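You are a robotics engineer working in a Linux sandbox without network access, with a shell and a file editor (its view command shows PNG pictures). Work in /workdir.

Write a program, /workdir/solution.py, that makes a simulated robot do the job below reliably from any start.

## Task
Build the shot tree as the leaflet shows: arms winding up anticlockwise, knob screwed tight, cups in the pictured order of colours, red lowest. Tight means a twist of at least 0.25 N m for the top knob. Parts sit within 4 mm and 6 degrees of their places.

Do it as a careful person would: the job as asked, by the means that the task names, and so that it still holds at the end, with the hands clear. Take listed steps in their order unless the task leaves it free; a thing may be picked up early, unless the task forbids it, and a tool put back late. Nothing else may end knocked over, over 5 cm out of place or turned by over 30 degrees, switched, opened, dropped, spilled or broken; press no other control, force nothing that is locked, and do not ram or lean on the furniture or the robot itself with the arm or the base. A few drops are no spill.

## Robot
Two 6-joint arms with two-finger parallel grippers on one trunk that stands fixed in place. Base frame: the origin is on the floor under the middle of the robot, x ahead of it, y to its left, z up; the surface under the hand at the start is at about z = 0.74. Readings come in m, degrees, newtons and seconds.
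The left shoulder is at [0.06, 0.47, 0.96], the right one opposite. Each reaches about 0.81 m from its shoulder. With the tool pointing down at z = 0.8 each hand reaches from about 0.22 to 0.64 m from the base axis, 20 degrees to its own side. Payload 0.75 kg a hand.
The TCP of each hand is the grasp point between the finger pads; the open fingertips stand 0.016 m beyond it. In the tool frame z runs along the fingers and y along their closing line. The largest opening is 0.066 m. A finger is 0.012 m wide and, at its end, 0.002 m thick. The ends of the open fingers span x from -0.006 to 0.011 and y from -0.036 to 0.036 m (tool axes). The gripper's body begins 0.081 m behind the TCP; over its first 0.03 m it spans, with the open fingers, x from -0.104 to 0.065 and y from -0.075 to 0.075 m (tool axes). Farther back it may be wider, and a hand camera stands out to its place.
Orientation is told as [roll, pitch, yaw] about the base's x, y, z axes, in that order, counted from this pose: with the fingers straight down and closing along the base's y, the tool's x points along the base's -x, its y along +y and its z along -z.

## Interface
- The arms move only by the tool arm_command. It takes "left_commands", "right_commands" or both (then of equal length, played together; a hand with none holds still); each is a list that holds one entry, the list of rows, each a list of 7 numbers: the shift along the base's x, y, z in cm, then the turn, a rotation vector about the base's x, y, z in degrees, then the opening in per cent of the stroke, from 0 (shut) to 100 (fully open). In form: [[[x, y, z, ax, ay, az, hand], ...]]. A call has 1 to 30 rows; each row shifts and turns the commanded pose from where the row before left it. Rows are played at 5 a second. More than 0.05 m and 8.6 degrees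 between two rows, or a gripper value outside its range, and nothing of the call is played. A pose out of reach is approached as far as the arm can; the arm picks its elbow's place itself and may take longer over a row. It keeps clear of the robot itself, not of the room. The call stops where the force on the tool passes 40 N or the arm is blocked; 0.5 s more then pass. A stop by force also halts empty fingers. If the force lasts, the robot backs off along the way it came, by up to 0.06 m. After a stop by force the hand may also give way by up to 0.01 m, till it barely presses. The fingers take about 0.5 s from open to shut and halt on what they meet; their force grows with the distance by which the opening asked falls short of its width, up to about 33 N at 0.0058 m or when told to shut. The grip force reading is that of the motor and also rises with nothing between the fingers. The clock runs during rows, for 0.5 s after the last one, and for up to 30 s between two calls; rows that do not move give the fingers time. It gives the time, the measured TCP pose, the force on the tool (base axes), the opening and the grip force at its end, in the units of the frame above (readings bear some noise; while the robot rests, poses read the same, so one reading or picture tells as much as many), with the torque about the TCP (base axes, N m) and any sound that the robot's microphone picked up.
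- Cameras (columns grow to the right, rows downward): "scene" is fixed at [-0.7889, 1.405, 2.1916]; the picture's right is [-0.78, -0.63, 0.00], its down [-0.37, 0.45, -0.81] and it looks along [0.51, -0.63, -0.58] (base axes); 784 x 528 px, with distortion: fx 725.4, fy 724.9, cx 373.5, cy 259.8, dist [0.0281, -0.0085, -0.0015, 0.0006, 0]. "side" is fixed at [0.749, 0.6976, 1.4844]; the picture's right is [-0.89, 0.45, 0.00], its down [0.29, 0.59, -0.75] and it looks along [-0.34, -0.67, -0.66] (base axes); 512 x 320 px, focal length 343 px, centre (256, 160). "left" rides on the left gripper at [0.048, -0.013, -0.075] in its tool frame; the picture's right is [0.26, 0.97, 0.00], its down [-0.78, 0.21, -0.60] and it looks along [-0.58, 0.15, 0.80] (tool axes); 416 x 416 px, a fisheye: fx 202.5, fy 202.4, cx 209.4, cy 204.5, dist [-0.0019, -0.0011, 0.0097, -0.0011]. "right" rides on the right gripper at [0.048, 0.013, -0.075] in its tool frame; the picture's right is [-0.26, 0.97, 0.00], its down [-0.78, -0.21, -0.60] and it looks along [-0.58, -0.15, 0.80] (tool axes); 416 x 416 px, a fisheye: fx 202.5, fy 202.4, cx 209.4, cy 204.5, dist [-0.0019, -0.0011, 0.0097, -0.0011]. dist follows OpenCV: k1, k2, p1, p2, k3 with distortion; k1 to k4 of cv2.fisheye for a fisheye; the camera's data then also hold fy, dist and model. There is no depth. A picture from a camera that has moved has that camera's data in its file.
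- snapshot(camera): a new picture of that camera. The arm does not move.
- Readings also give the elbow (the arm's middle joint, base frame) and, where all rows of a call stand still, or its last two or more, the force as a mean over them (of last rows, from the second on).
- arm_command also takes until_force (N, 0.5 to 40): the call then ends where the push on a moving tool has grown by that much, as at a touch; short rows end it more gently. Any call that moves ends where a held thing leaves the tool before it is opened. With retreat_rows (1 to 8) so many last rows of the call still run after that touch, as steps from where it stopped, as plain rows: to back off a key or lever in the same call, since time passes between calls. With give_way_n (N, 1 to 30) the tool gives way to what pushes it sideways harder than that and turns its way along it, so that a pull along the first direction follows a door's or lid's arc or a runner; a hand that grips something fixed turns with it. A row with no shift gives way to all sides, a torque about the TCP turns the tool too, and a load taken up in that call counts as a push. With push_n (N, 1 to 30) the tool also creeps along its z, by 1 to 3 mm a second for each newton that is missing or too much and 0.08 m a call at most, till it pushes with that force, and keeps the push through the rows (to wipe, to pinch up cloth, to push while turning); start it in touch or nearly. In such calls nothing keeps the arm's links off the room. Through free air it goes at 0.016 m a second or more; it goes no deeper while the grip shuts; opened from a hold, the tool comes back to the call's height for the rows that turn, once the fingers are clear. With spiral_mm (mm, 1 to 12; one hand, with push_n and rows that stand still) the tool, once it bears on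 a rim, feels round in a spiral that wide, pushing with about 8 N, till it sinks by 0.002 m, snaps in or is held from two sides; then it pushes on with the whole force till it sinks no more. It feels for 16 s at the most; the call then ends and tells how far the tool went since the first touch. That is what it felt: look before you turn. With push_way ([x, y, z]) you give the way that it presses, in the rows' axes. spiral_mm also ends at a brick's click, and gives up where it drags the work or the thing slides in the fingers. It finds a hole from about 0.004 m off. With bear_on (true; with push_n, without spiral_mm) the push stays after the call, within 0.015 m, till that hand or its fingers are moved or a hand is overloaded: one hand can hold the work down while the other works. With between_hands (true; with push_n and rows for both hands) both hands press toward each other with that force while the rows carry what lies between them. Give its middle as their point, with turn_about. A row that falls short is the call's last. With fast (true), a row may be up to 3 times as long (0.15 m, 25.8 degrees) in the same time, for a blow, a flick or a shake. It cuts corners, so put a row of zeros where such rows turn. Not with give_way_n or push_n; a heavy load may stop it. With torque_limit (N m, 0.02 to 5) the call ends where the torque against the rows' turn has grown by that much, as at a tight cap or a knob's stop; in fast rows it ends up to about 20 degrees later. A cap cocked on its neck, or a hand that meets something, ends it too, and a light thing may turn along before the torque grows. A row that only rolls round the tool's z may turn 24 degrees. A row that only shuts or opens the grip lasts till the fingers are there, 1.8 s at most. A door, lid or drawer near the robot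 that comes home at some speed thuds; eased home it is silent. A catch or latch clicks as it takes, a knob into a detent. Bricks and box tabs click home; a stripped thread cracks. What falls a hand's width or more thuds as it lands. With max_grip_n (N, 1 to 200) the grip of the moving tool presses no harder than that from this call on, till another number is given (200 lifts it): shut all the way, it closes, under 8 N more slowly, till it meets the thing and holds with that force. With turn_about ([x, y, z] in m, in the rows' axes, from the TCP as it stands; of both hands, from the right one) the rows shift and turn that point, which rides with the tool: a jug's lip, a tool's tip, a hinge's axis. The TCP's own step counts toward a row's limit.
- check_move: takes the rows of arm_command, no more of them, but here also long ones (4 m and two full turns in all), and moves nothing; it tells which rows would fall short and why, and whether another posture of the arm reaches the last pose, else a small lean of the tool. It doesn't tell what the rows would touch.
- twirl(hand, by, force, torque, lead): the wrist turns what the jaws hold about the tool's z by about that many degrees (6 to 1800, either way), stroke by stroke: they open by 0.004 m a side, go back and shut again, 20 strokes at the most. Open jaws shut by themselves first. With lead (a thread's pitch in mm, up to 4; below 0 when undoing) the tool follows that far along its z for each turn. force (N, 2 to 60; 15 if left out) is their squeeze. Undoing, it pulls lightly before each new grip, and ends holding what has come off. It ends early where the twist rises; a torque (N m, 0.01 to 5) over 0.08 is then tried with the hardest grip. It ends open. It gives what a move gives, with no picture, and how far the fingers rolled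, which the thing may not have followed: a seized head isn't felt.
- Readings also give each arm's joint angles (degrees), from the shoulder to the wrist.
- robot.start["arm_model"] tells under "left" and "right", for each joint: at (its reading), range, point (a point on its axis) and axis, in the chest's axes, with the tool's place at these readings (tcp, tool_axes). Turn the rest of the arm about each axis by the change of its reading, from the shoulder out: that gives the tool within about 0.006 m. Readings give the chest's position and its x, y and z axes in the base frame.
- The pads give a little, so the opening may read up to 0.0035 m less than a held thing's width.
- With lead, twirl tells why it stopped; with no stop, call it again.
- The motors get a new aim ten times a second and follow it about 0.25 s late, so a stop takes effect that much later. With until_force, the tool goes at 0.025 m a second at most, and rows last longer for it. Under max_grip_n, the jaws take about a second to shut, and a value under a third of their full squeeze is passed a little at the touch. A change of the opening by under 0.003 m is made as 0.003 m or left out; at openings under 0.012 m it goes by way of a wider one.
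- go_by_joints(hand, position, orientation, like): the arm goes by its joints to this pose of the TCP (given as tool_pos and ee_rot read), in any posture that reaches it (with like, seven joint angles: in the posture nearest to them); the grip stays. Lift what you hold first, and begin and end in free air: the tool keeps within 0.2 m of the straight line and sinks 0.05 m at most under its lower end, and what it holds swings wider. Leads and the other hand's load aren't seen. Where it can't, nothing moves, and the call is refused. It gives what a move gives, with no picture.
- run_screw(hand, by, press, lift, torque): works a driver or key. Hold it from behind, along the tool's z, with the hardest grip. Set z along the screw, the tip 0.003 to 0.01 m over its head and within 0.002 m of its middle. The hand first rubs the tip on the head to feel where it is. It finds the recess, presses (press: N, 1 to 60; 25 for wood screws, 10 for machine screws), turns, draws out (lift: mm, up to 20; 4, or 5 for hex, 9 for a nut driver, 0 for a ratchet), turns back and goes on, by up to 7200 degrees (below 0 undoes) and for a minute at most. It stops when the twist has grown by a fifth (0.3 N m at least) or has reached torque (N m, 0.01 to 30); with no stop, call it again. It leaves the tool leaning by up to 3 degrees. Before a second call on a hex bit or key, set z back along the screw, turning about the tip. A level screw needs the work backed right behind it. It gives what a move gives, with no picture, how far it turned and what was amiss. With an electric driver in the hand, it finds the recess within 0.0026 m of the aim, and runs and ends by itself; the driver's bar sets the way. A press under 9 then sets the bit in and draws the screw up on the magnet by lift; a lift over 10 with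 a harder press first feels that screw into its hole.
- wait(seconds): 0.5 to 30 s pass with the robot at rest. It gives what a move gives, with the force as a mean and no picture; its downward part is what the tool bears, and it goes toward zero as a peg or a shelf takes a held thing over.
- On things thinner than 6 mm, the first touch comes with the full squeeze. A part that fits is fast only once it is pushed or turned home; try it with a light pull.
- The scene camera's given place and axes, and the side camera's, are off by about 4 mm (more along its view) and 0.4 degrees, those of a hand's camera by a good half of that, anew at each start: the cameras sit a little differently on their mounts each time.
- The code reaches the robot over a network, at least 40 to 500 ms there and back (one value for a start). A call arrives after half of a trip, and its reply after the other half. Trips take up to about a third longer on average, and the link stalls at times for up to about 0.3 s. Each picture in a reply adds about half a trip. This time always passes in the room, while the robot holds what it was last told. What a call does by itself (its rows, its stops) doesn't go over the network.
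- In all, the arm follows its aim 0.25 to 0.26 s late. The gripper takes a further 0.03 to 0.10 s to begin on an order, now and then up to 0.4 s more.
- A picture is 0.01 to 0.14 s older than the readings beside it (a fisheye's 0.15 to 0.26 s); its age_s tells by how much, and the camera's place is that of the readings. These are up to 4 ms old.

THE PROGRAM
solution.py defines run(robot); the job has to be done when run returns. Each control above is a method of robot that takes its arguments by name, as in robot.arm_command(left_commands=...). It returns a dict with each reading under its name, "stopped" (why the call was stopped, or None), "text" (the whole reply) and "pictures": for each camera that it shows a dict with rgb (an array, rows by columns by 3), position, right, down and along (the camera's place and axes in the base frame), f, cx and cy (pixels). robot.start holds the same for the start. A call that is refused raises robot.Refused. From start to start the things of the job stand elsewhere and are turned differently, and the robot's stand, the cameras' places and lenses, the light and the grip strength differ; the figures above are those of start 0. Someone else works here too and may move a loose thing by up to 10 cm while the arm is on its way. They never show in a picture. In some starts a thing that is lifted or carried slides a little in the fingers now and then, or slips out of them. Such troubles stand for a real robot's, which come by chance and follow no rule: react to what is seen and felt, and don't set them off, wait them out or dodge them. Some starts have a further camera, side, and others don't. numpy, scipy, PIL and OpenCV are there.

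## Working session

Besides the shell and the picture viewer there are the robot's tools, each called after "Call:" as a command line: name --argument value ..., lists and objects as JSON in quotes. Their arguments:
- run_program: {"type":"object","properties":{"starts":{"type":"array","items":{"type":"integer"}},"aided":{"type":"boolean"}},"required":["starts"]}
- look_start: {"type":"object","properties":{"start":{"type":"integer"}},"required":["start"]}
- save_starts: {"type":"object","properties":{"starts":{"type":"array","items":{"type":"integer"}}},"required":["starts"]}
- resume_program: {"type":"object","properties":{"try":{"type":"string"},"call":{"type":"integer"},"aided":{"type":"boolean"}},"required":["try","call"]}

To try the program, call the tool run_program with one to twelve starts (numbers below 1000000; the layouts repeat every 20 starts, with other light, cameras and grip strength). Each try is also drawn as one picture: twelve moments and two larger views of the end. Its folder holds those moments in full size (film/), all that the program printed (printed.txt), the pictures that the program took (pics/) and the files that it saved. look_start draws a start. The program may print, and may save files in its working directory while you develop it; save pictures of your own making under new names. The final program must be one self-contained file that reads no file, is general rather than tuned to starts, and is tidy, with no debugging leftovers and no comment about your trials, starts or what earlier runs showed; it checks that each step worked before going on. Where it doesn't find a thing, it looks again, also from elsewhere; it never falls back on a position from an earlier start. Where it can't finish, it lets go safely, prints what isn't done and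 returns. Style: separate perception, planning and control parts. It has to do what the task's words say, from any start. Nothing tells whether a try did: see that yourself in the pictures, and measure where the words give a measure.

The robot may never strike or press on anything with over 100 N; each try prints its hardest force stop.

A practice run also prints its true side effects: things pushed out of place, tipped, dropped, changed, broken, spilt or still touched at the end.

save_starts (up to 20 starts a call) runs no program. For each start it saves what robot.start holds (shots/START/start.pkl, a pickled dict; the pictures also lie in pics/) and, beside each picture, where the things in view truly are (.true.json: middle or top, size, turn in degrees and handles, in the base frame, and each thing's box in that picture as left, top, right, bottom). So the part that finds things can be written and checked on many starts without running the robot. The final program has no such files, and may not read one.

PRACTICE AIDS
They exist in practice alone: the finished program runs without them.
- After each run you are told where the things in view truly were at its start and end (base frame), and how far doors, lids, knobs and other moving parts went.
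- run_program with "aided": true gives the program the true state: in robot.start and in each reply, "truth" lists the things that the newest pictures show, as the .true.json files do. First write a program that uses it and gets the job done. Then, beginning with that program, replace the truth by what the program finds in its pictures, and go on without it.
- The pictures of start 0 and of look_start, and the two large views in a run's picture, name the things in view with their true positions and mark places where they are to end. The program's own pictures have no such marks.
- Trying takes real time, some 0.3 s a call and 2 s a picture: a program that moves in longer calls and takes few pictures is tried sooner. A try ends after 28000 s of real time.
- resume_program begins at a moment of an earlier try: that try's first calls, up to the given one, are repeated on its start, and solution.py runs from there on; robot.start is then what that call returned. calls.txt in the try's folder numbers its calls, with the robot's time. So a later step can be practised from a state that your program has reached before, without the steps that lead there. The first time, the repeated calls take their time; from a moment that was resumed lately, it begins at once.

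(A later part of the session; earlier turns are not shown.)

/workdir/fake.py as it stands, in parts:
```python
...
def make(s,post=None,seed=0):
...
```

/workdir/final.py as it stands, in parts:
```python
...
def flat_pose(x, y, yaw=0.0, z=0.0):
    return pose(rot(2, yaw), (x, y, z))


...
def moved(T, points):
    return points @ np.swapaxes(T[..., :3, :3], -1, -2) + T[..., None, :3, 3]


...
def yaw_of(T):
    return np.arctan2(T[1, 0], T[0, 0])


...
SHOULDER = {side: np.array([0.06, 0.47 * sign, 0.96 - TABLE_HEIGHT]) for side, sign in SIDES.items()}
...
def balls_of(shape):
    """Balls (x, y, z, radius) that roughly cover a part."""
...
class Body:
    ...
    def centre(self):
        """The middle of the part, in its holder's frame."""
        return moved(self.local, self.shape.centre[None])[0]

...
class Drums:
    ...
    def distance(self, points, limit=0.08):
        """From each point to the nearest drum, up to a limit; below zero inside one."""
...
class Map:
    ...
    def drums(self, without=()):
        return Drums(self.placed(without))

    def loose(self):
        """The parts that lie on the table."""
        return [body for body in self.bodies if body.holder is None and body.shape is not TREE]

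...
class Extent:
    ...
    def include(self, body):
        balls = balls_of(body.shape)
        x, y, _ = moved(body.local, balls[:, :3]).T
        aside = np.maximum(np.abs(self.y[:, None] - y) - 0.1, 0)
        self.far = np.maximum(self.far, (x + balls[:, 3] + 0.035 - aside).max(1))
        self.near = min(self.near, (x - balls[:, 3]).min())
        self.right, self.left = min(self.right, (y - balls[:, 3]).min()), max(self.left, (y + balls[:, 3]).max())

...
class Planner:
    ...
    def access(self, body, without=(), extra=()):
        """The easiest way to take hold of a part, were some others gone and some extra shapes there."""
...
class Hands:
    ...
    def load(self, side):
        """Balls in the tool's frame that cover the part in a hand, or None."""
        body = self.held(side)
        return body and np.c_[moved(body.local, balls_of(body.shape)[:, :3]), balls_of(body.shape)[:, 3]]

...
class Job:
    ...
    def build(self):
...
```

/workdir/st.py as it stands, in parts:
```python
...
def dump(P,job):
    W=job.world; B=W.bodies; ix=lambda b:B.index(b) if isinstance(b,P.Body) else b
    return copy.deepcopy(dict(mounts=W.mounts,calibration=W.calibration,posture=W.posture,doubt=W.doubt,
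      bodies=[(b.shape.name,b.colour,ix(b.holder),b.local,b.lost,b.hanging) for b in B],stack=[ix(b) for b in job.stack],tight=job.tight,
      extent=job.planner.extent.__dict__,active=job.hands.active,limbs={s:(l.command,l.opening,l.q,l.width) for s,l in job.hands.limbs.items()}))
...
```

```bash
cd /workdir; cat src/b_perception.py | sed -n 1,330p
```

```text
# ======================================================================================================
# Perception: pictures
# ======================================================================================================

# Middle and half width of each colour's hues, in degrees.
HUES = {"red": (359, 10), "orange": (19, 10), "gold": (44, 17), "yellow": (53, 10), "green": (118, 25),
        "teal": (178, 18), "blue": (226, 16), "purple": (268, 18), "pink": (332, 14)}
WORK_AREA = np.array([(0.2, -0.62), (0.86, 0.62)])


def camera_reading(picture):
    u, _, v = np.linalg.svd(np.array([picture["right"], picture["down"], picture["along"]], float).T)
    return pose(u @ v, np.array(picture["position"]) - TABLE_HEIGHT * UP)


def ramp(value, start, end):
    return np.clip((value - start) / (end - start), 0, 1)


def sample(image, pixels):
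    """Values of an image at pixels[..., 2]; zero outside it."""
    flat = np.asarray(pixels, np.float32).reshape(len(pixels), -1, 2)
    values = cv2.remap(image, flat, None, cv2.INTER_LINEAR, borderValue=0)
    return values.reshape(pixels.shape[:-1] + image.shape[2:])


def on_level(origin, directions, height):
    """Where rays meet a level plane; rays that miss it end far away."""
    return origin + directions * ((height - origin[2]) / np.minimum(directions[..., 2:], -0.01))


def in_work_area(points, margin=0.0):
    return ((points[..., :2] > WORK_AREA[0] - margin) & (points[..., :2] < WORK_AREA[1] + margin)).all(-1)


class View:
    """A picture of a hand's fisheye camera, with the joint readings and the opening that go with it."""

    def __init__(self, side, picture, mount, q, opening):
        self.side, self.q = side, q
        self.focal = np.array([picture["f"], picture["fy"]])
        self.middle = np.array([picture["cx"], picture["cy"]])
        self.bend = np.r_[picture["dist"][::-1], 1]
        self.read = self.camera = forward(side, q)[2] @ mount  # the map corrects the camera's pose
        self.size = picture["rgb"].shape[:2]
        self.clear = self.unhidden(invert(mount), opening)
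        light = (picture["rgb"] / np.float32(255)) ** 2.2
        self.light = light / self.table_colour(light)
        self.tone = self.light ** (1 / 2.2)
        self.hsv = cv2.cvtColor(cv2.GaussianBlur(self.tone, (0, 0), 0.6), cv2.COLOR_RGB2HSV)
        dx, dy = (cv2.Sobel(self.tone, cv2.CV_32F, *order, scale=1 / 8) for order in ((1, 0), (0, 1)))
        self.slopes = np.dstack([(dx * dx).mean(2), 2 * (dx * dy).mean(2), (dy * dy).mean(2)])
        self.likenesses = {}

    def distorted(self, angle):
        return angle * np.polyval(self.bend, angle ** 2)

    def project(self, points):
        """Pixels of points given in the camera's frame."""
        off_axis = np.hypot(points[..., 0], points[..., 1]) + 1e-12
        scale = self.distorted(np.arctan2(off_axis, points[..., 2])) / off_axis
        return self.middle + self.focal * points[..., :2] * scale[..., None]

    def rays(self, pixels):
        flat = (pixels - self.middle) / self.focal
        off_axis = np.linalg.norm(flat, axis=-1, keepdims=True) + 1e-12
        angles = np.linspace(0, 1.55, 200)
        angle = np.interp(off_axis, self.distorted(angles), angles)
        return np.concatenate([flat * np.sin(angle) / off_axis, np.cos(angle)], -1)

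    def unhidden(self, from_tool, opening):
        """Mask of the pixels inside the lens's circle that the hand itself does not cover."""
        mask = np.zeros(self.size, np.uint8)
        cv2.circle(mask, tuple(int(c) for c in self.middle), int(1.13 * self.focal[0]), 1, -1)
        rail = self.project(moved(from_tool, RAIL_EDGE))
        cv2.fillPoly(mask, [np.vstack([rail, rail[[-1, 0]] + (0, self.size[0])]).round().astype(np.int32)], 0)
        for piece, sign in itertools.product(FINGER_OUTLINE, (1, -1)):
            piece = (piece + (0, opening / 2, 0)) * (1, sign, 1)
            self.paint(mask, moved(from_tool, np.linspace(piece[:, None], piece[None], 7).reshape(-1, 3)), 0)
        return cv2.erode(mask, np.ones((7, 7), np.uint8), borderValue=0).astype(np.float32)

    def paint(self, mask, points, value):
        cv2.fillConvexPoly(mask, cv2.convexHull(self.project(points).round().astype(np.int32)), value)

    def table_colour(self, light):
        rows, columns = np.nonzero(self.clear[::4, ::4])
        spots = on_level(self.read[:3, 3], self.rays(4.0 * np.c_[columns, rows]) @ self.read[:3, :3].T, 0)
        colours = light[::4, ::4][rows, columns]
        on_table = in_work_area(spots, -0.08)
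        colours = colours[on_table] if on_table.sum() > 200 else colours
        low, high = np.percentile(colours.min(1), (50, 90))
        return np.median(colours[(colours.min(1) >= low) & (colours.min(1) <= high)], 0) + np.float32(1e-3)

    def likeness(self, colour):
        """For each pixel, from 0 to 1, how much it looks like a part of that colour."""
        if colour not in self.likenesses:
            hue, saturation, value = np.moveaxis(self.hsv, 2, 0)
            if colour == "dark":
                like = ramp(value, 0.62, 0.42) * ramp(saturation * value, 0.2, 0.12)
            else:
                middle, width = HUES[colour]
                like = ramp(np.abs(wrap(hue - middle, 360)), width + 3, width - 3)
                like = like * ramp(saturation, 0.15, 0.35) * ramp(value, 0.08, 0.16)
                if colour == "gold":
                    like = np.maximum(like, ramp(value, 1.15, 1.25))
            self.likenesses[colour] = like.astype(np.float32)
        return self.likenesses[colour]


# ======================================================================================================
# Perception: fitting a part's edges to a picture
# ======================================================================================================

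# points and normals in the part's frame; outer tells the outline from creases.
Edges = namedtuple("Edges", "points normals outer")
# information and evidence: normal equations of the twist; quality: share of the outline that was found.
Fit = namedtuple("Fit", "twist information evidence quality surprise")


def along_edges(starts, ends, eye, step):
    """Points a given angle apart on a chain of straight edges, with normals square to the line of sight."""
    lengths = np.linalg.norm(unit(starts - eye) - unit(ends - eye), axis=1) + 1e-9
    reached = np.r_[0, np.cumsum(lengths)]
    places = np.arange(step / 2, reached[-1], step)
    k = np.searchsorted(reached, places) - 1
    near, far = np.linalg.norm(starts[k] - eye, axis=1), np.linalg.norm(ends[k] - eye, axis=1)
    share = (places - reached[k]) / lengths[k]
    points = starts[k] + (ends - starts)[k] * (share * near / (share * near + (1 - share) * far))[:, None]
    return points, unit(np.cross((ends - starts)[k], points - eye))


def edges_of(shape, eye, step):
    """The edges of a part that show from an eye in its frame."""
    def rim(piece):
        rays = unit(piece - eye)
        axis = unit(rays.mean(0))
        right = unit(np.cross(axis, (0.3, 0.5, 0.8)))
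        flat = rays @ np.c_[right, np.cross(axis, right)] / np.maximum(rays @ axis, 1e-3)[:, None]
        corners = piece[cv2.convexHull((1000 * flat).astype(np.float32), returnPoints=False)[:, 0]]
        return corners, np.roll(corners, -1, 0)

    def depth(points, loop):
        return -(unit(points - eye) @ unit(np.cross(loop[1] - loop[0], loop[0] - eye)).T).max(1)

    found = []
    loops = [(layer, rim(piece)) for layer, pieces in enumerate(shape.layers) for piece in pieces]
    for layer, loop in loops:
        points, normals = along_edges(*loop, eye, step)
        keep = np.ones(len(points), bool)
        for other_layer, other in loops:
            if other is not loop and other_layer >= layer:
                keep &= depth(points, other) < -step / 2
        found.append((points[keep], normals[keep], np.ones(keep.sum(), bool)))
    mouths = [rim(mouth) for mouth in shape.hole]
    for loop, other in zip(mouths, mouths[::-1]):
        points, normals = along_edges(*loop, eye, step)
        keep = depth(points, other) > step / 2
        found.append((points[keep], -normals[keep], np.ones(keep.sum(), bool)))
    facing = (unit(eye - shape.creases[:, :1]) * shape.creases[:, 2:]).sum(2).min(1) > 0.09
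    if facing.any() and np.linalg.norm(shape.creases[:, 0] - eye, axis=1).min() < 0.2:
        points, normals = along_edges(shape.creases[facing, 0], shape.creases[facing, 1], eye, step)
        found.append((points, normals, np.zeros(len(points), bool)))
    return Edges(*map(np.concatenate, zip(*found)))


def project_edges(view, T, edges):
    """Pixels and normals of edges for a pose T in the camera's frame, and the pixels' change with its twist."""
    points = moved(T, edges.points)
    pixels = view.project(points)
    by_shift = np.stack([view.project(points + 1e-5 * axis) - pixels for axis in T[:3, :3].T], 2) / 1e-5
    normals = unit((by_shift @ edges.normals[:, :, None])[..., 0])
    return pixels, normals, np.concatenate([by_shift, np.cross(edges.points[:, None], by_shift)], 2)


def search_pose(view, T, edges, likeness, doubt):
    """The twist, within a covariance, that lays the edges best on the picture, by ever closer sampling."""
    some = slice(None, None, len(edges.points) // 120 + 1)
    edges = Edges(*(field[some] for field in edges))
    pixels, normals, change = project_edges(view, T, edges)
    across = (normals[:, :, None] * change).sum(1)
    products = np.c_[normals[:, 0] ** 2, normals.prod(1), normals[:, 1] ** 2]
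    random = np.random.default_rng(0)
    stiffness = np.linalg.inv(doubt)
    middle, scatter = np.zeros(6), doubt
    for _ in range(6):
        blur = np.sqrt(((across @ scatter) * across).sum(1).mean())
        if blur < 0.7:
            break
        twists = middle + random.standard_normal((300, 6)) @ np.linalg.cholesky(scatter).T
        twists[0] = middle
        tried = pixels + np.moveaxis(change @ twists.T, 2, 0)
        reach = np.clip(0.6 * blur, 1.5, 5) * normals
        step = sample(likeness, tried - reach) - sample(likeness, tried + reach)
        slope = np.sqrt(np.maximum((sample(view.slopes, tried) * products).sum(2), 0))
        score = (step * edges.outer + np.minimum(slope / 0.07, 1)).mean(1)
        score -= 0.008 * ((twists @ stiffness) * twists).sum(1)
        best = twists[np.argsort(-score)[:20]]
        middle, scatter = best[:10].mean(0), np.cov(best.T) + 0.03 * scatter
    return middle


def find_edges(view, pixels, normals, outer, likeness, reach):
    """Offsets along the normals to the likeliest edge in the picture, and how plain each one is (0 to 1)."""
    offsets = np.arange(-reach - 1.5, reach + 1.6, 0.5)
    lines = pixels[:, None] + normals[:, None] * offsets[:, None]
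    aside = 0.8 * (normals[:, ::-1] * (1, -1))[:, None]
    light = (sample(view.light, lines + aside) + sample(view.light, lines - aside)) / 2
    slope = np.linalg.norm(light[:, 1:-3] + light[:, :-4] - light[:, 3:-1] - light[:, 4:], axis=2)
    before, peak, after = slope[:, :-2], slope[:, 1:-1], slope[:, 2:]
    tone, like = light ** (1 / 2.2), sample(likeness, lines)
    plain = ramp(np.linalg.norm(tone[:, :-6] - tone[:, 6:], axis=2), 0.04, 0.25) * (peak >= before) * (peak > after)
    expected = 1 + 0.6 * outer[:, None] * (like[:, :-6] - like[:, 6:])
    k = np.argmax(plain * expected * np.exp(-0.5 * (offsets[3:-3] / reach) ** 2), 1)
    before, peak, after, plain = (a[np.arange(len(k)), k] for a in (before, peak, after, plain))
    return offsets[3:-3][k] + 0.25 * (before - after) / np.minimum(before - 2 * peak + after, -1e-6), plain


def fit_pose(view, T, edges, likeness, doubt):
    """Fits the twist of a part whose pose T in the camera's frame is known up to a covariance."""
    twist = np.r_[search_pose(view, T, edges, likeness, doubt), 0]  # the last entry widens the outline
    stiffness = np.diag(np.r_[np.zeros(6), 1 / 0.3 ** 2])
    stiffness[:6, :6] = np.linalg.inv(doubt)
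    for reach in (3.0, 2.0, 1.5):
        pixels, normals, change = project_edges(view, T @ from_twist(twist[:6]), edges)
        offsets, plain = find_edges(view, pixels, normals, edges.outer, likeness, reach)
        A = np.c_[(normals[:, :, None] * change).sum(1), edges.outer]
        target = offsets + A[:, :6] @ twist[:6]
        for _ in range(4):
            miss = target - A @ twist
            weighted = A.T * plain / (1 + (3 * miss / reach) ** 2) ** 2 / 0.45 ** 2
            twist = np.linalg.solve(weighted @ A + stiffness, weighted @ target)
    H, b = weighted @ A, weighted @ target
    widening = H[:6, 6] / (H[6, 6] + stiffness[6, 6])
    quality = np.mean(((np.abs(miss) < 1) & (plain > 0.3))[edges.outer])
    return Fit(twist[:6], H[:6, :6] - np.outer(widening, H[6, :6]), b[:6] - widening * b[6], quality,
               twist @ stiffness @ twist)


# ======================================================================================================
# Perception: the map
# ======================================================================================================

# What sets a robot arm's true pose apart from its readings: joint offsets, joint flex per lever, the twist of
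# its stand, a slack that changes with the posture and the twist of its camera.
OFFSETS, FLEX, STAND, SLACK, MOUNT = range(5)
CALIBRATION_DOUBT = [np.eye(6) * (3 * DEG) ** 2, np.diag((np.array([0.01, 2, 2, 7, 7, 0.01]) * DEG) ** 2),
                     spread(6, 0.1), spread(1.0, 0.25), spread(2.5, 0.25)]
MOST_BODIES = 18


class Body:
    """A part on the map. Its pose is kept in the frame of its holder: None, a side's hand or the tree."""

    def __init__(self, shape, colour, number):
        self.shape, self.colour = shape, colour
        self.slot = slice(60 + 6 * number, 66 + 6 * number)
        self.name = f"{colour} {shape.name}" if shape is CUP else shape.name
        self.holder, self.local = None, np.eye(4)
        self.lost = self.seen = self.missed = False
        self.hanging = 0.0  # how far above its seat an arm on the post may still be

    def astray(self):
        """Whether the part is lost, or what it stands on."""
        return self.lost or isinstance(self.holder, Body) and self.holder.astray()

    def centre(self):
        """The middle of the part, in its holder's frame."""
        return moved(self.local, self.shape.centre[None])[0]

    def awry(self):
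        """Whether a loose part does not stand flat on the table."""
        return self.holder is None and (tilt_of(self.local) > 3 * DEG or self.local[2, 3] > 0.004)


class Drums:
    """The cylinders that fill some parts, for tests of what they hide and of what touches them."""

    def __init__(self, placed):
        rows = [np.r_[moved(T, np.array([[x, 0, (bottom + top) / 2]]))[0], T[:3, 2], (top - bottom) / 2, radius, bore]
                for shape, T in placed for x, bottom, top, radius, bore in shape.drums]
        rows = np.reshape(rows, (-1, 9))
        self.middle, self.axis = rows[:, :3], rows[:, 3:6]
        self.half, self.radius, self.bore = rows[:, 6:].T

    def split(self, points):
        offset = points[..., None, :] - self.middle
        along = (offset * self.axis).sum(-1)
        return along, offset - along[..., None] * self.axis

    def hide(self, points, eye, margin):
        (start, off_start), (end, off_end) = self.split(points), self.split(eye)
        rise, run = end - start + 1e-9, off_end - off_start
        first, last = np.sort(np.clip([(-self.half - start) / rise, (self.half - start) / rise], 0, 1), 0)
        nearest = np.clip(-(off_start * run).sum(-1) / ((run * run).sum(-1) + 1e-12), first, last)
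        entering, passing, leaving = (np.linalg.norm(off_start + t[..., None] * run, axis=-1)
                                      for t in (first, nearest, last))
        through_bore = np.maximum(entering, leaving) < self.bore - margin
        return ((last > first) & (passing < self.radius + margin) & ~through_bore).any(1)

    def distance(self, points, limit=0.08):
        """From each point to the nearest drum, up to a limit; below zero inside one."""
        flat = points.reshape(-1, 3)
        result = np.full(len(flat), limit)
        bounds = np.hypot(self.half, self.radius) + limit
        squared = (flat ** 2).sum(1)[:, None] + (self.middle ** 2).sum(1) - flat @ (2 * self.middle.T)
        point, drum = np.nonzero(squared < bounds ** 2)
        along = ((flat[point] - self.middle[drum]) * self.axis[drum]).sum(1)
        out = np.sqrt(np.maximum(squared[point, drum] - along ** 2, 0)) - self.radius[drum]
        above = np.abs(along) - self.half[drum]
        gap = np.hypot(np.maximum(out, 0), np.maximum(above, 0)) + np.minimum(np.maximum(out, above), 0)
        np.minimum.at(result, point, gap)
        return result.reshape(points.shape[:-1])


class Map:
    """A Kalman filter over the calibration of both robot arms and the poses of all parts."""

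    def __init__(self, mounts):
        self.mounts = mounts
        self.calibration = {side: np.zeros((5, 6)) for side in SIDES}
        self.posture = {side: np.zeros(6) for side in SIDES}
        self.bodies = []
        self.doubt = np.zeros((60 + 6 * MOST_BODIES,) * 2)
        for side, (term, doubt) in itertools.product(SIDES, enumerate(CALIBRATION_DOUBT)):
            self.doubt[self.slot(side, term), self.slot(side, term)] = doubt

    @staticmethod
    def slot(side, term):
```

View /workdir/runs/043_start1217/film.png

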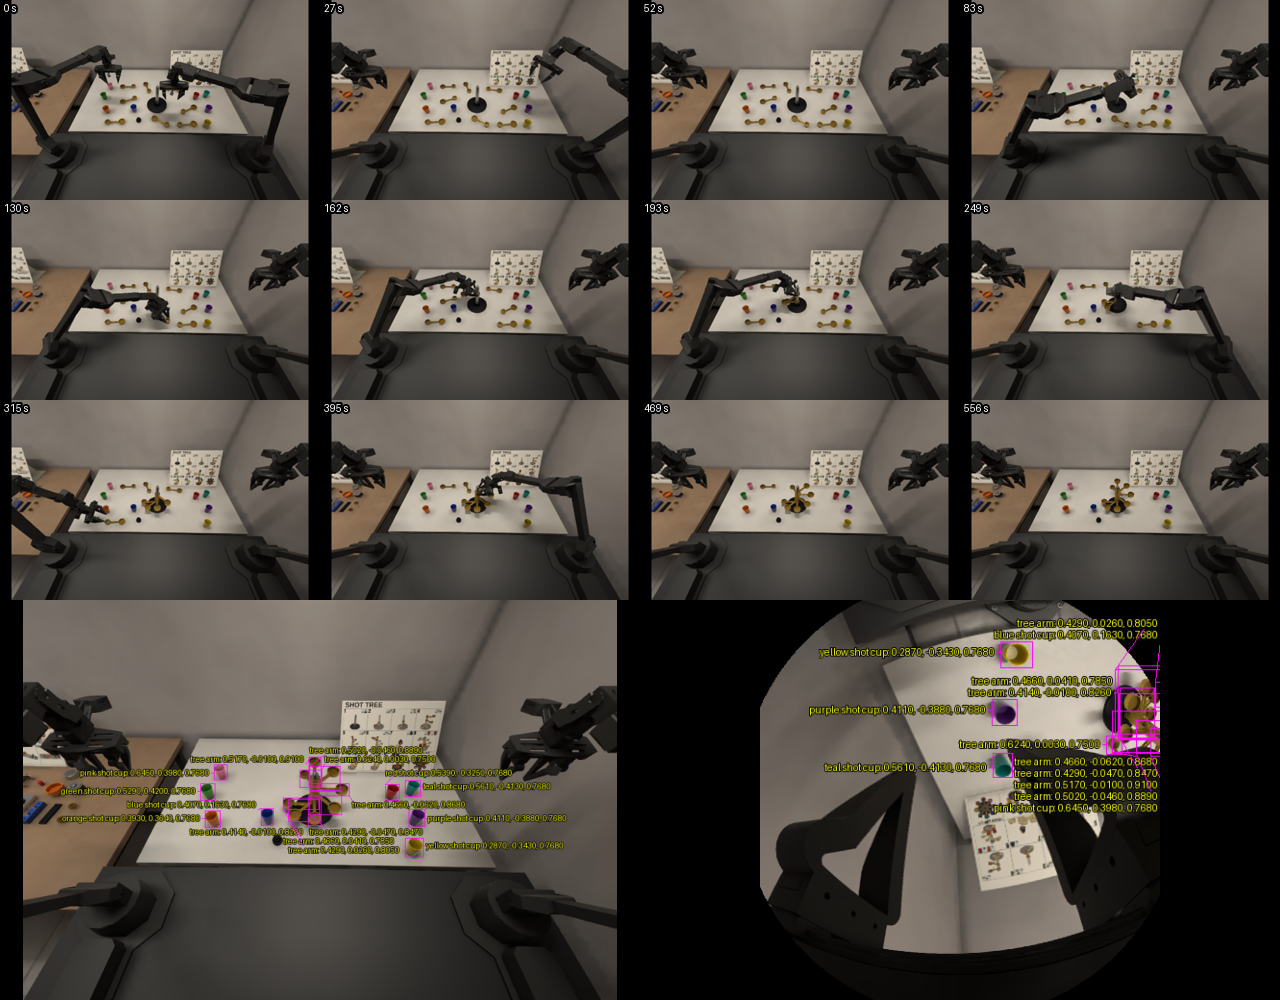

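View /workdir/runs/043_start1211/film.png

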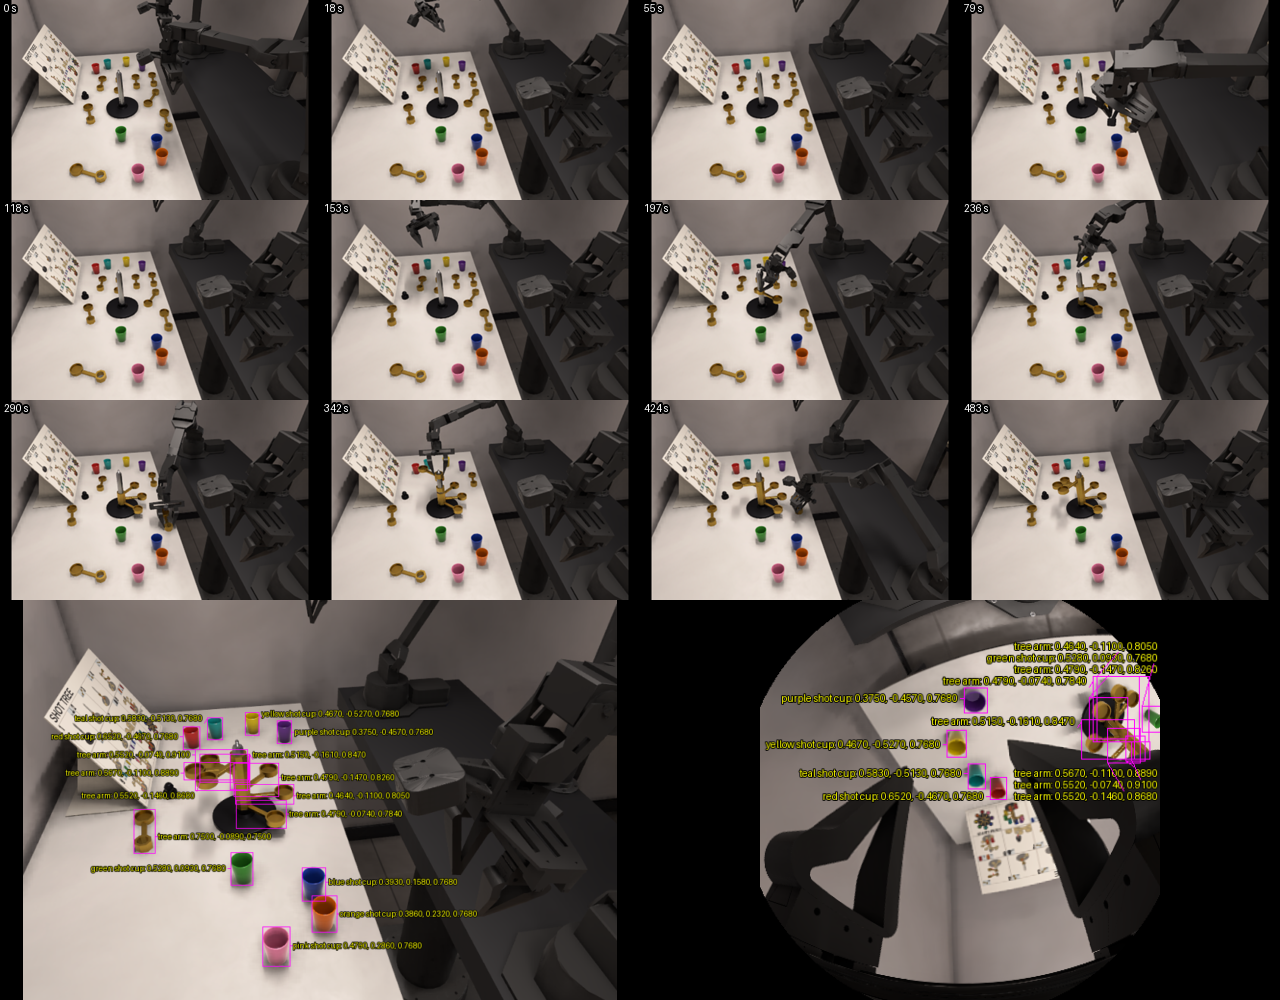

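```bash
cd /workdir; sed -n 330,480p src/b_perception.py
```

```text
    def slot(side, term):
        first = 15 * (SIDES[side] + 1) + 6 * term
        return slice(first, first + 6)

    def true_joints(self, side, q):
        terms = self.calibration[side]
        return q + terms[OFFSETS] + terms[FLEX] * gravity_levers(side, q)

    def tool(self, side, q=None):
        """True pose of the tool at joint readings q, by default at the present ones."""
        terms = self.calibration[side]
        nominal = forward(side, self.true_joints(side, self.posture[side] if q is None else q))[2]
        return from_twist(terms[STAND]) @ nominal @ from_twist(terms[SLACK])

    def camera(self, side, q=None):
        return self.tool(side, q) @ self.mounts[side] @ from_twist(self.calibration[side][MOUNT])

    def readings(self, side, T):
        """Joint readings at which the tool truly has the poses T."""
        terms = self.calibration[side]
        q = inverse(side, invert(from_twist(terms[STAND])) @ T @ invert(from_twist(terms[SLACK]))) - terms[OFFSETS]
        return q - terms[FLEX] * gravity_levers(side, q)

    def pose(self, body):
        if body.holder is None:
            return body.local
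        return (self.tool(body.holder) if body.holder in SIDES else self.pose(body.holder)) @ body.local

    def placed(self, without=()):
        """Shapes and poses of the parts; an arm that may hang anywhere on the post comes several times."""
        return [(body.shape, raised(self.pose(body), height)) for body in self.bodies if body not in without
                for height in np.linspace(0, body.hanging, int(np.ceil(body.hanging / 0.016)) + 1)]

    def drums(self, without=()):
        return Drums(self.placed(without))

    def loose(self):
        """The parts that lie on the table."""
        return [body for body in self.bodies if body.holder is None and body.shape is not TREE]

    def add(self, shape, colour):
        self.bodies.append(Body(shape, colour, len(self.bodies)))
        return self.bodies[-1]

    def put(self, body, local, doubt, holder=None):
        """Starts a part's estimate afresh."""
        body.holder, body.local, body.lost = holder, local, False
        self.doubt[body.slot] = self.doubt[:, body.slot] = 0
        self.loosen(body, doubt)

    def loosen(self, body, doubt):
        self.doubt[body.slot, body.slot] += doubt

    def move(self, side, q):
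        """The arm has come to new joint readings: what is known of its slack fades with the way gone."""
        way = np.abs(q - self.posture[side]).max()
        kept, slot = np.exp(-way / (70 * DEG)) * (0.98 if way > 0.05 * DEG else 1), self.slot(side, SLACK)
        self.posture[side] = q
        self.calibration[side][SLACK] *= kept
        self.doubt[slot] *= kept
        self.doubt[:, slot] *= kept
        self.doubt[slot, slot] += (1 - kept ** 2) * CALIBRATION_DOUBT[SLACK]

    def tool_change(self, side):
        """How the tool's pose, as a twist in the base frame, depends on the filter's state."""
        J, q = np.zeros((6, len(self.doubt))), self.posture[side]
        tools = forward(side, self.true_joints(side, q) + 1e-6 * np.eye(7, 6))[2]
        D = tools[:6] @ invert(tools[6])
        by_joint = np.c_[D[:, :3, 3], D[:, 2, 1], D[:, 0, 2], D[:, 1, 0]].T / 1e-6
        J[:, self.slot(side, OFFSETS)], J[:, self.slot(side, FLEX)] = by_joint, by_joint * gravity_levers(side, q)
        J[:, self.slot(side, STAND)], J[:, self.slot(side, SLACK)] = np.eye(6), adjoint(tools[6])
        return J

    def body_change(self, body):
        if body.holder is None:
            J = np.zeros((6, len(self.doubt)))
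        else:
            J = self.tool_change(body.holder) if body.holder in SIDES else self.body_change(body.holder)
        J[:, body.slot] += adjoint(self.pose(body))
        return J

    def correct(self, J, fit, noise):
        """Takes in a fit of the twist J @ state, which is itself off by a covariance noise."""
        spill = self.doubt @ J.T
        gain = spill @ np.linalg.inv(np.eye(6) + fit.information @ (J @ spill + noise))
        step = gain @ fit.evidence
        self.doubt -= gain @ fit.information @ spill.T
        self.doubt = (self.doubt + self.doubt.T) / 2
        for side in SIDES:
            self.calibration[side] += step[self.slot(side, 0).start:][:30].reshape(5, 6)
        for body in self.bodies:
            body.local = body.local @ from_twist(step[body.slot])

    def visible_edges(self, view, body):
        """The edges of a part that a view should show, and their share of its outline."""
        camera, T = view.camera, self.pose(body)
        eye = (invert(T) @ camera)[:3, 3]
        distance = np.linalg.norm(eye - body.shape.centre)
        edges = edges_of(body.shape, eye, 3 / view.focal[0])
        points = moved(T, edges.points)
        shown = sample(view.clear, view.project(moved(invert(camera), points))) > 0.99
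        shown[shown] = ~self.drums([body]).hide(points[shown], camera[:3, 3], 0.005 * distance)
        return Edges(*(field[shown] for field in edges)), shown[edges.outer].mean()

    def measure(self, view, body, edges, extra=0.0):
        """Fits a part whose pose is in doubt by an extra covariance; gives the arguments for correct."""
        camera, T = view.camera, self.pose(body)
        J = self.body_change(body) - self.tool_change(view.side)
        J[:, self.slot(view.side, MOUNT)] -= adjoint(camera)
        J = adjoint(invert(T)) @ J
        noise = spread(0.1 + 0.7 * np.linalg.norm(T[:3, 3] - camera[:3, 3]), 0.05 if body.shape is TREE else 0.2)
        doubt = J @ self.doubt @ J.T + noise + extra
        if body.shape is not ARM and edges.outer.all():
            noise[5, 5] = 1.0  # a round outline tells nothing of the turn
        return J, fit_pose(view, invert(camera) @ T, edges, view.likeness(body.colour), doubt), noise

    def observe(self, view):
        """Corrects the map by a view. Gives the parts that are plainly not where the map has them."""
        self.move(view.side, view.q)
        view.camera = self.camera(view.side)
        eye = view.camera[:3, 3]
        missing = []
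        for body in sorted(self.bodies, key=lambda b: self.observing_order(b, eye)):
            body.seen = body.missed = False
            if body.astray() or body.hanging or np.linalg.norm(self.pose(body)[:3, 3] - eye) > 0.65:
                continue
            edges, share = self.visible_edges(view, body)
            if edges.outer.sum() < 12 or share < 0.15:
                continue
            J, fit, noise = self.measure(view, body, edges)
            if (fit.quality < 0.6 or fit.surprise > 30) and share > 0.4:
                extra = self.shove(body)
                retry = self.measure(view, body, edges, extra)[1]
                if retry.quality > 0.6 and (retry.quality > fit.quality + 0.15 or fit.surprise > 30):
                    self.loosen(body, extra)
                    fit = retry
            trace("fit", view, body, edges, share, fit)
            body.seen = fit.quality > 0.45 and fit.surprise < 40
            body.missed = not body.seen
            if body.seen:
                self.correct(J, fit, noise)
                view.camera = self.camera(view.side)
            elif share > 0.5 and self.filled(view, body) < 0.5:
                missing.append(body)
        return missing

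    def observing_order(self, body, eye):
        """Parts whose places are sure come first, as they pin down the camera for the others."""
        unsure = np.sqrt(np.trace(self.doubt[body.slot, body.slot][:3, :3]))
        return 50 * unsure + abs(np.linalg.norm(self.pose(body)[:3, 3] - eye) - 0.25)
```

```bash
cd /workdir; cat > m1.py <<'EOF'
"Monte Carlo: a part is moved while the hand is on its way; can it still be taken?"
import fake,sys,numpy as np,pickle,time
P=fake.P; D=P.DEG
K=int(sys.argv[2]); rows=[]
d=lambda c:min(np.hypot(*(c[:2]-P.SHOULDER[s][:2])) for s in P.SIDES)
for s in eval(sys.argv[1]):
    R,j=fake.make(s%20,seed=s//20); W=j.world; H=j.hands; rng=np.random.default_rng(s); t=time.process_time()
    if len(W.bodies)<18: continue
    reach=H.reach; n=[0]
    def myreach(body,side,grasp,*a):
        if body.holder is None:
            T0=body.local.copy(); balls=P.balls_of(body.shape); dr=W.drums([body]); n[0]+=1
            k=0; tries=0
            while k<K and tries<400:
                tries+=1
                r,a_=rng.uniform(0.05,0.10),rng.uniform(0,6.283); c=body.centre()
                T=P.flat_pose(c[0]+r*np.cos(a_),c[1]+r*np.sin(a_),P.yaw_of(T0)+rng.uniform(-0.5,0.5))@P.flat_pose(-body.shape.centre[0],0)
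                pts=P.moved(T,balls[:,:3])
                if (dr.distance(pts)-balls[:,3]).min()<0.01 or pts[:,0].min()<0.25 or abs(pts[:,1]).max()>0.58: continue
                k+=1
                c=P.moved(T,body.shape.centre[None])[0]
                near=np.hypot(*(c[:2]-j.tree.local[:2,3]))
                if d(c)<0.6 and near>0.22 and c[0]>0.3: rows.append((s,n[0],body.shape.name,len(j.stack),0.0,None)); continue
                body.local=T; ex=j.planner.extent; import copy; j.planner.extent=copy.deepcopy(ex); j.planner.extent.include(body)
                cost=j.planner.access(body,[o for o in W.loose() if o is not body]).cost
                state=None
                if np.isinf(cost):
                    state=dict(free=j.planner.access(body,W.bodies).cost,d=d(c),near=near,c=c,i=W.bodies.index(body),cal=W.calibration,extent=j.planner.extent.__dict__,
                      bodies=[(b.shape.name,b.colour,None if b.holder is None else W.bodies.index(b.holder),b.local.copy(),b.hanging) for b in W.bodies],stack=[W.bodies.index(b) for b in j.stack],tight=j.tight)
                rows.append((s,n[0],body.shape.name,len(j.stack),cost,state))
                body.local=T0; j.planner.extent=ex
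        return reach(body,side,grasp,*a)
    H.reach=myreach
    j.build()
    mine=[r for r in rows if r[0]==s]
    print(s,len(mine),'fail',sum(np.isinf(r[4]) for r in mine),'cpu %d'%(time.process_time()-t),flush=True)
pickle.dump(rows,open(sys.argv[3],'wb'))
EOF
(python3 m1.py "range(20,30)" 8 m1a.pkl > m1a.txt 2>&1 &); timeout 560 python3 m1.py "range(30,40)" 8 m1b.pkl > m1b.txt 2>&1; cat m1a.txt m1b.txt
```

```text
20 168 fail 1 cpu 25
21 168 fail 10 cpu 24
22 160 fail 1 cpu 29
23 144 fail 3 cpu 20
24 160 fail 2 cpu 25
25 176 fail 7 cpu 26
26 152 fail 1 cpu 23
27 184 fail 3 cpu 28
28 168 fail 0 cpu 26
29 176 fail 2 cpu 27
30 168 fail 4 cpu 27
31 176 fail 4 cpu 25
32 184 fail 3 cpu 25
33 168 fail 1 cpu 28
34 160 fail 1 cpu 25
35 152 fail 6 cpu 26
36 184 fail 2 cpu 27
37 152 fail 1 cpu 23
38 176 fail 0 cpu 24
39 152 fail 2 cpu 22
```

```bash
cd /workdir; (python3 m1.py "list(range(40,50))+list(range(60,70))" 16 m1c.pkl > m1c.txt 2>&1 &); timeout 570 python3 m1.py "list(range(50,60))" 16 m1d.pkl > m1d.txt 2>&1; cat > m2.py <<'EOF'
import pickle,numpy as np,glob
rows=sum((pickle.load(open(f,'rb')) for f in sorted(glob.glob('m1?.pkl'))),[])
print(len(rows),'fail %.2f%%'%(100*np.mean([np.isinf(r[4]) for r in rows])))
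for lo,hi in ((0,1),(1,3),(3,6),(6,10),(10,30)):
    print(lo,hi,'%.2f%%'%(100*np.mean([np.isinf(r[4]) for r in rows if lo<r[1]<=hi])))
for r in rows:
    if np.isinf(r[4]): s=r[5]; print(r[0],r[1],r[2],'stack',r[3],'free %.1f d %.3f near %.3f'%(s['free'],s['d'],s['near']),s['c'][:2].round(3))
EOF
python3 m2.py
```

```text
6624 fail 1.90%
0 1 6.88%
1 3 0.16%
3 6 0.62%
6 10 2.27%
10 30 1.99%
20 5 arm stack 4 free inf d 0.780 near 0.217 [ 0.686 -0.004]
21 10 arm stack 7 free inf d 0.755 near 0.236 [ 0.689 -0.052]
21 10 arm stack 7 free 0.7 d 0.672 near 0.113 [ 0.568 -0.03 ]
21 10 arm stack 7 free inf d 0.789 near 0.253 [ 0.709 -0.022]
21 14 cup stack 8 free 0.0 d 0.671 near 0.107 [0.558 0.02 ]
21 14 cup stack 8 free inf d 0.763 near 0.209 [0.665 0.005]
21 14 cup stack 8 free 0.1 d 0.681 near 0.121 [0.573 0.022]
21 14 cup stack 8 free 2.6 d 0.744 near 0.184 [0.64  0.004]
21 14 cup stack 8 free inf d 0.786 near 0.243 [0.698 0.012]
21 14 cup stack 8 free inf d 0.758 near 0.246 [0.694 0.053]
21 14 cup stack 8 free 0.9 d 0.717 near 0.149 [ 0.606 -0.005]
22 1 arm stack 0 free inf d 0.791 near 0.287 [0.699 0.005]
23 6 arm stack 5 free inf d 0.764 near 0.405 [0.765 0.177]
23 8 arm stack 7 free inf d 0.759 near 0.319 [0.711 0.081]
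23 16 cup stack 8 free inf d 0.755 near 0.541 [0.807 0.356]
24 17 cup stack 8 free inf d 0.772 near 0.355 [0.733 0.091]
24 17 cup stack 8 free inf d 0.767 near 0.385 [0.747 0.129]
25 9 arm stack 6 free inf d 0.736 near 0.323 [0.718 0.14 ]
25 9 arm stack 6 free inf d 0.753 near 0.297 [0.715 0.097]
25 9 arm stack 6 free inf d 0.766 near 0.377 [0.764 0.168]
25 9 arm stack 6 free inf d 0.749 near 0.344 [0.737 0.149]
25 12 arm stack 7 free 0.6 d 0.693 near 0.171 [ 0.629 -0.075]
25 12 arm stack 7 free 1.2 d 0.714 near 0.184 [ 0.644 -0.059]
25 12 arm stack 7 free inf d 0.794 near 0.266 [0.715 0.021]
26 9 arm stack 7 free 3.0 d 0.763 near 0.202 [ 0.669 -0.01 ]
27 1 arm stack 0 free inf d 0.804 near 0.306 [ 0.768 -0.088]
27 1 arm stack 0 free inf d 0.788 near 0.305 [ 0.767 -0.123]
27 13 knob stack 8 free 0.0 d 0.489 near 0.114 [ 0.354 -0.08 ]
29 11 arm stack 7 free inf d 0.797 near 0.358 [0.745 0.062]
29 11 arm stack 7 free inf d 0.767 near 0.345 [0.722 0.083]
30 1 arm stack 0 free inf d 0.764 near 0.225 [0.684 0.029]
30 1 arm stack 0 free inf d 0.797 near 0.268 [ 0.729 -0.038]
30 9 arm stack 6 free 0.0 d 0.524 near 0.104 [0.384 0.059]
30 13 cup stack 8 free 0.0 d 0.658 near 0.107 [ 0.563 -0.045]
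31 1 arm stack 0 free inf d 0.816 near 0.247 [ 0.757 -0.046]
31 1 arm stack 0 free inf d 0.767 near 0.188 [ 0.694 -0.038]
31 1 arm stack 0 free inf d 0.786 near 0.200 [ 0.692 -0.003]
31 1 arm stack 0 free inf d 0.792 near 0.238 [ 0.754 -0.088]
32 20 cup stack 8 free inf d 0.786 near 0.252 [ 0.694 -0.006]
32 20 cup stack 8 free 2.7 d 0.743 near 0.210 [ 0.657 -0.027]
32 20 cup stack 8 free 0.6 d 0.712 near 0.177 [ 0.625 -0.037]
33 21 cup stack 8 free inf d 0.761 near 0.306 [0.746 0.14 ]
34 4 arm stack 2 free inf d 0.786 near 0.231 [ 0.691 -0.002]
35 13 cup stack 8 free 0.0 d 0.617 near 0.130 [ 0.555 -0.102]
35 13 cup stack 8 free 0.0 d 0.568 near 0.109 [ 0.502 -0.113]
35 19 cup stack 8 free inf d 0.760 near 0.225 [0.681 0.032]
35 19 cup stack 8 free 0.4 d 0.698 near 0.133 [ 0.594 -0.021]
35 19 cup stack 8 free inf d 0.760 near 0.264 [0.71  0.076]
35 19 cup stack 8 free 0.0 d 0.670 near 0.119 [0.57  0.035]
36 20 cup stack 8 free 0.0 d 0.669 near 0.133 [ 0.589 -0.06 ]
36 20 cup stack 8 free 0.4 d 0.690 near 0.155 [ 0.612 -0.056]
37 4 arm stack 3 free inf d 0.777 near 0.235 [0.685 0.008]
39 16 cup stack 8 free inf d 0.767 near 0.408 [0.777 0.197]
39 16 cup stack 8 free inf d 0.773 near 0.290 [0.72  0.068]
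50 1 arm stack 0 free inf d 0.779 near 0.230 [ 0.695 -0.019]
50 1 arm stack 0 free inf d 0.758 near 0.217 [0.679 0.034]
50 1 arm stack 0 free inf d 0.803 near 0.260 [ 0.725 -0.02 ]
50 1 arm stack 0 free inf d 0.787 near 0.250 [0.714 0.031]
50 13 cup stack 8 free 0.0 d 0.651 near 0.126 [ 0.573 -0.069]
50 13 cup stack 8 free 0.0 d 0.656 near 0.129 [ 0.578 -0.068]
50 14 cup stack 8 free 0.0 d 0.513 near 0.113 [ 0.368 -0.059]
50 20 cup stack 8 free 0.0 d 0.514 near 0.115 [ 0.363 -0.055]
50 20 cup stack 8 free 0.0 d 0.514 near 0.107 [ 0.38  -0.067]
50 20 cup stack 8 free 0.0 d 0.542 near 0.110 [0.357 0.017]
51 1 arm stack 0 free inf d 0.756 near 0.215 [ 0.733 -0.126]
51 1 arm stack 0 free inf d 0.783 near 0.210 [0.695 0.011]
51 1 arm stack 0 free 4.8 d 0.775 near 0.189 [ 0.68  -0.006]
51 1 arm stack 0 free inf d 0.783 near 0.218 [ 0.735 -0.073]
51 1 arm stack 0 free inf d 0.805 near 0.225 [ 0.727 -0.019]
51 1 arm stack 0 free inf d 0.791 near 0.233 [ 0.752 -0.086]
52 9 arm stack 6 free 0.0 d 0.468 near 0.102 [ 0.378 -0.126]
52 10 arm stack 7 free inf d 0.761 near 0.320 [0.723 0.095]
52 10 arm stack 7 free inf d 0.771 near 0.320 [0.729 0.087]
52 10 arm stack 7 free inf d 0.778 near 0.366 [0.757 0.124]
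52 20 cup stack 8 free inf d 0.770 near 0.224 [ 0.683 -0.018]
52 20 cup stack 8 free 1.4 d 0.723 near 0.184 [ 0.656 -0.062]
52 20 cup stack 8 free 0.1 d 0.682 near 0.133 [ 0.595 -0.047]
52 20 cup stack 8 free inf d 0.778 near 0.251 [0.693 0.018]
52 20 cup stack 8 free 2.7 d 0.742 near 0.203 [ 0.673 -0.053]
52 20 cup stack 8 free inf d 0.763 near 0.268 [0.694 0.046]
52 20 cup stack 8 free 0.1 d 0.683 near 0.136 [ 0.602 -0.054]
52 20 cup stack 8 free 0.7 d 0.713 near 0.168 [ 0.632 -0.045]
52 20 cup stack 8 free inf d 0.782 near 0.239 [ 0.7  -0.02]
53 1 arm stack 0 free inf d 0.798 near 0.261 [0.723 0.027]
53 1 arm stack 0 free inf d 0.807 near 0.277 [ 0.741 -0.037]
53 1 arm stack 0 free inf d 0.797 near 0.244 [0.709 0.007]
53 19 cup stack 8 free 1.8 d 0.730 near 0.201 [0.656 0.049]
53 19 cup stack 8 free inf d 0.762 near 0.257 [0.708 0.07 ]
54 5 arm stack 4 free 1.2 d 0.746 near 0.171 [ 0.64  -0.001]
54 5 arm stack 4 free inf d 0.780 near 0.222 [0.69 0.01]
55 14 cup stack 8 free 0.0 d 0.663 near 0.132 [ 0.59  -0.071]
55 18 cup stack 8 free 0.0 d 0.547 near 0.109 [0.367 0.018]
55 18 cup stack 8 free 0.0 d 0.525 near 0.110 [ 0.369 -0.046]
55 20 cup stack 8 free 0.4 d 0.692 near 0.122 [0.59  0.025]
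55 20 cup stack 8 free inf d 0.778 near 0.226 [0.696 0.022]
55 20 cup stack 8 free inf d 0.784 near 0.256 [0.722 0.049]
55 20 cup stack 8 free 0.3 d 0.686 near 0.110 [0.578 0.02 ]
55 20 cup stack 8 free 4.0 d 0.749 near 0.178 [ 0.65 -0.01]
55 20 cup stack 8 free inf d 0.778 near 0.212 [0.684 0.006]
55 20 cup stack 8 free 1.6 d 0.725 near 0.160 [ 0.632 -0.024]
55 20 cup stack 8 free inf d 0.760 near 0.205 [0.675 0.024]
55 20 cup stack 8 free 2.8 d 0.745 near 0.176 [0.648 0.012]
55 20 cup stack 8 free inf d 0.760 near 0.201 [0.672 0.019]
55 20 cup stack 8 free 1.9 d 0.727 near 0.160 [ 0.632 -0.02 ]
56 2 arm stack 0 free inf d 0.783 near 0.263 [ 0.732 -0.068]
57 7 arm stack 6 free 0.7 d 0.665 near 0.134 [ 0.593 -0.073]
57 7 arm stack 6 free 0.7 d 0.651 near 0.129 [ 0.585 -0.086]
57 9 arm stack 7 free 0.7 d 0.691 near 0.170 [0.603 0.042]
57 9 arm stack 7 free inf d 0.764 near 0.296 [0.722 0.089]
57 9 arm stack 7 free 0.4 d 0.725 near 0.171 [ 0.629 -0.021]
57 9 arm stack 7 free inf d 0.799 near 0.274 [0.724 0.025]
57 9 arm stack 7 free inf d 0.805 near 0.259 [ 0.715 -0.002]
57 9 arm stack 7 free inf d 0.769 near 0.264 [0.705 0.051]
57 9 arm stack 7 free 2.7 d 0.781 near 0.233 [ 0.69  -0.009]
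57 9 arm stack 7 free inf d 0.780 near 0.294 [0.729 0.069]
57 9 arm stack 7 free inf d 0.798 near 0.261 [0.714 0.014]
57 9 arm stack 7 free inf d 0.796 near 0.267 [0.717 0.021]
57 9 arm stack 7 free inf d 0.805 near 0.281 [0.731 0.026]
58 8 arm stack 6 free inf d 0.795 near 0.217 [ 0.702 -0.001]
58 8 arm stack 6 free inf d 0.781 near 0.272 [0.725 0.059]
58 18 cup stack 8 free 0.0 d 0.469 near 0.109 [ 0.431 -0.182]
59 16 cup stack 8 free inf d 0.804 near 0.338 [0.764 0.083]
59 16 cup stack 8 free inf d 0.771 near 0.343 [0.748 0.123]
59 16 cup stack 8 free inf d 0.783 near 0.420 [0.792 0.194]
59 16 cup stack 8 free inf d 0.757 near 0.271 [0.699 0.063]
59 16 cup stack 8 free inf d 0.795 near 0.351 [0.767 0.106]
```

```bash
cd /workdir; ls runs | wc -l; for f in runs/0[2-4]*/out.txt; do n=$(grep -n "not where it was\|has shifted" $f | head -1 | cut -d: -f1); if [ -n "$n" ]; then echo "$f reaches_before=$(head -$n $f | grep -c ' reach ') $(sed -n ${n}p $f | cut -c1-100)"; fi; done; grep -l "not where it was\|has shifted" runs/039*/printed.txt | xargs grep -H "Setback"
```

```text
144
runs/027_start101/out.txt reaches_before=13 c710 TROUBLE the knob is not where it was
runs/027_start103/out.txt reaches_before=17 c923 TROUBLE the knob is not where it was
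runs/027_start115/out.txt reaches_before=13 c1327 TROUBLE the knob is not where it was
runs/029_start204/out.txt reaches_before=1 c45 TROUBLE the arm is not where it was
runs/030_start311/out.txt reaches_before=15 c621 TROUBLE the orange cup is not where it was
runs/031_start404/out.txt reaches_before=4 c112 TROUBLE the arm is not where it was
runs/031_start406/out.txt reaches_before=2 c103 TROUBLE the arm is not where it was
runs/031_start407/out.txt reaches_before=4 c127 TROUBLE the arm is not where it was
runs/032_start500/out.txt reaches_before=4 c137 TROUBLE the arm is not where it was
runs/032_start502/out.txt reaches_before=9 c241 TROUBLE the arm is not where it was
runs/032_start510/out.txt reaches_before=3 c85 TROUBLE the arm is not where it was
runs/032_start512/out.txt reaches_before=11 c265 TROUBLE the tree is not where it was
runs/032_start514/out.txt reaches_before=3 c103 TROUBLE the arm is not where it was
runs/032_start516/out.txt reaches_before=4 c105 TROUBLE the arm is not where it was
runs/034_start703/out.txt reaches_before=2 c81 TROUBLE the arm is not where it was
runs/035_start808/out.txt reaches_before=1 c45 TROUBLE the arm is not where it was
runs/035_start814/out.txt reaches_before=4 c132 TROUBLE the arm is not where it was
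runs/035_start819/out.txt reaches_before=9 c314 TROUBLE the arm is not where it was
runs/036_start904/out.txt reaches_before=7 c162 TROUBLE the teal cup has shifted
runs/043_start1210/out.txt reaches_before=16 c551 TROUBLE the yellow cup is not where it was
runs/043_start1211/out.txt reaches_before=1 c46 TROUBLE the arm is not where it was
runs/043_start1214/out.txt reaches_before=11 c268 TROUBLE the knob is not where it was
runs/043_start1217/out.txt reaches_before=8 c245 TROUBLE the arm is not where it was
runs/039_start1100/printed.txt:Setback: the arm is not where it was
runs/039_start1108/printed.txt:Setback: the orange cup is not where it was
runs/039_start1109/printed.txt:Setback: the arm is not where it was
```

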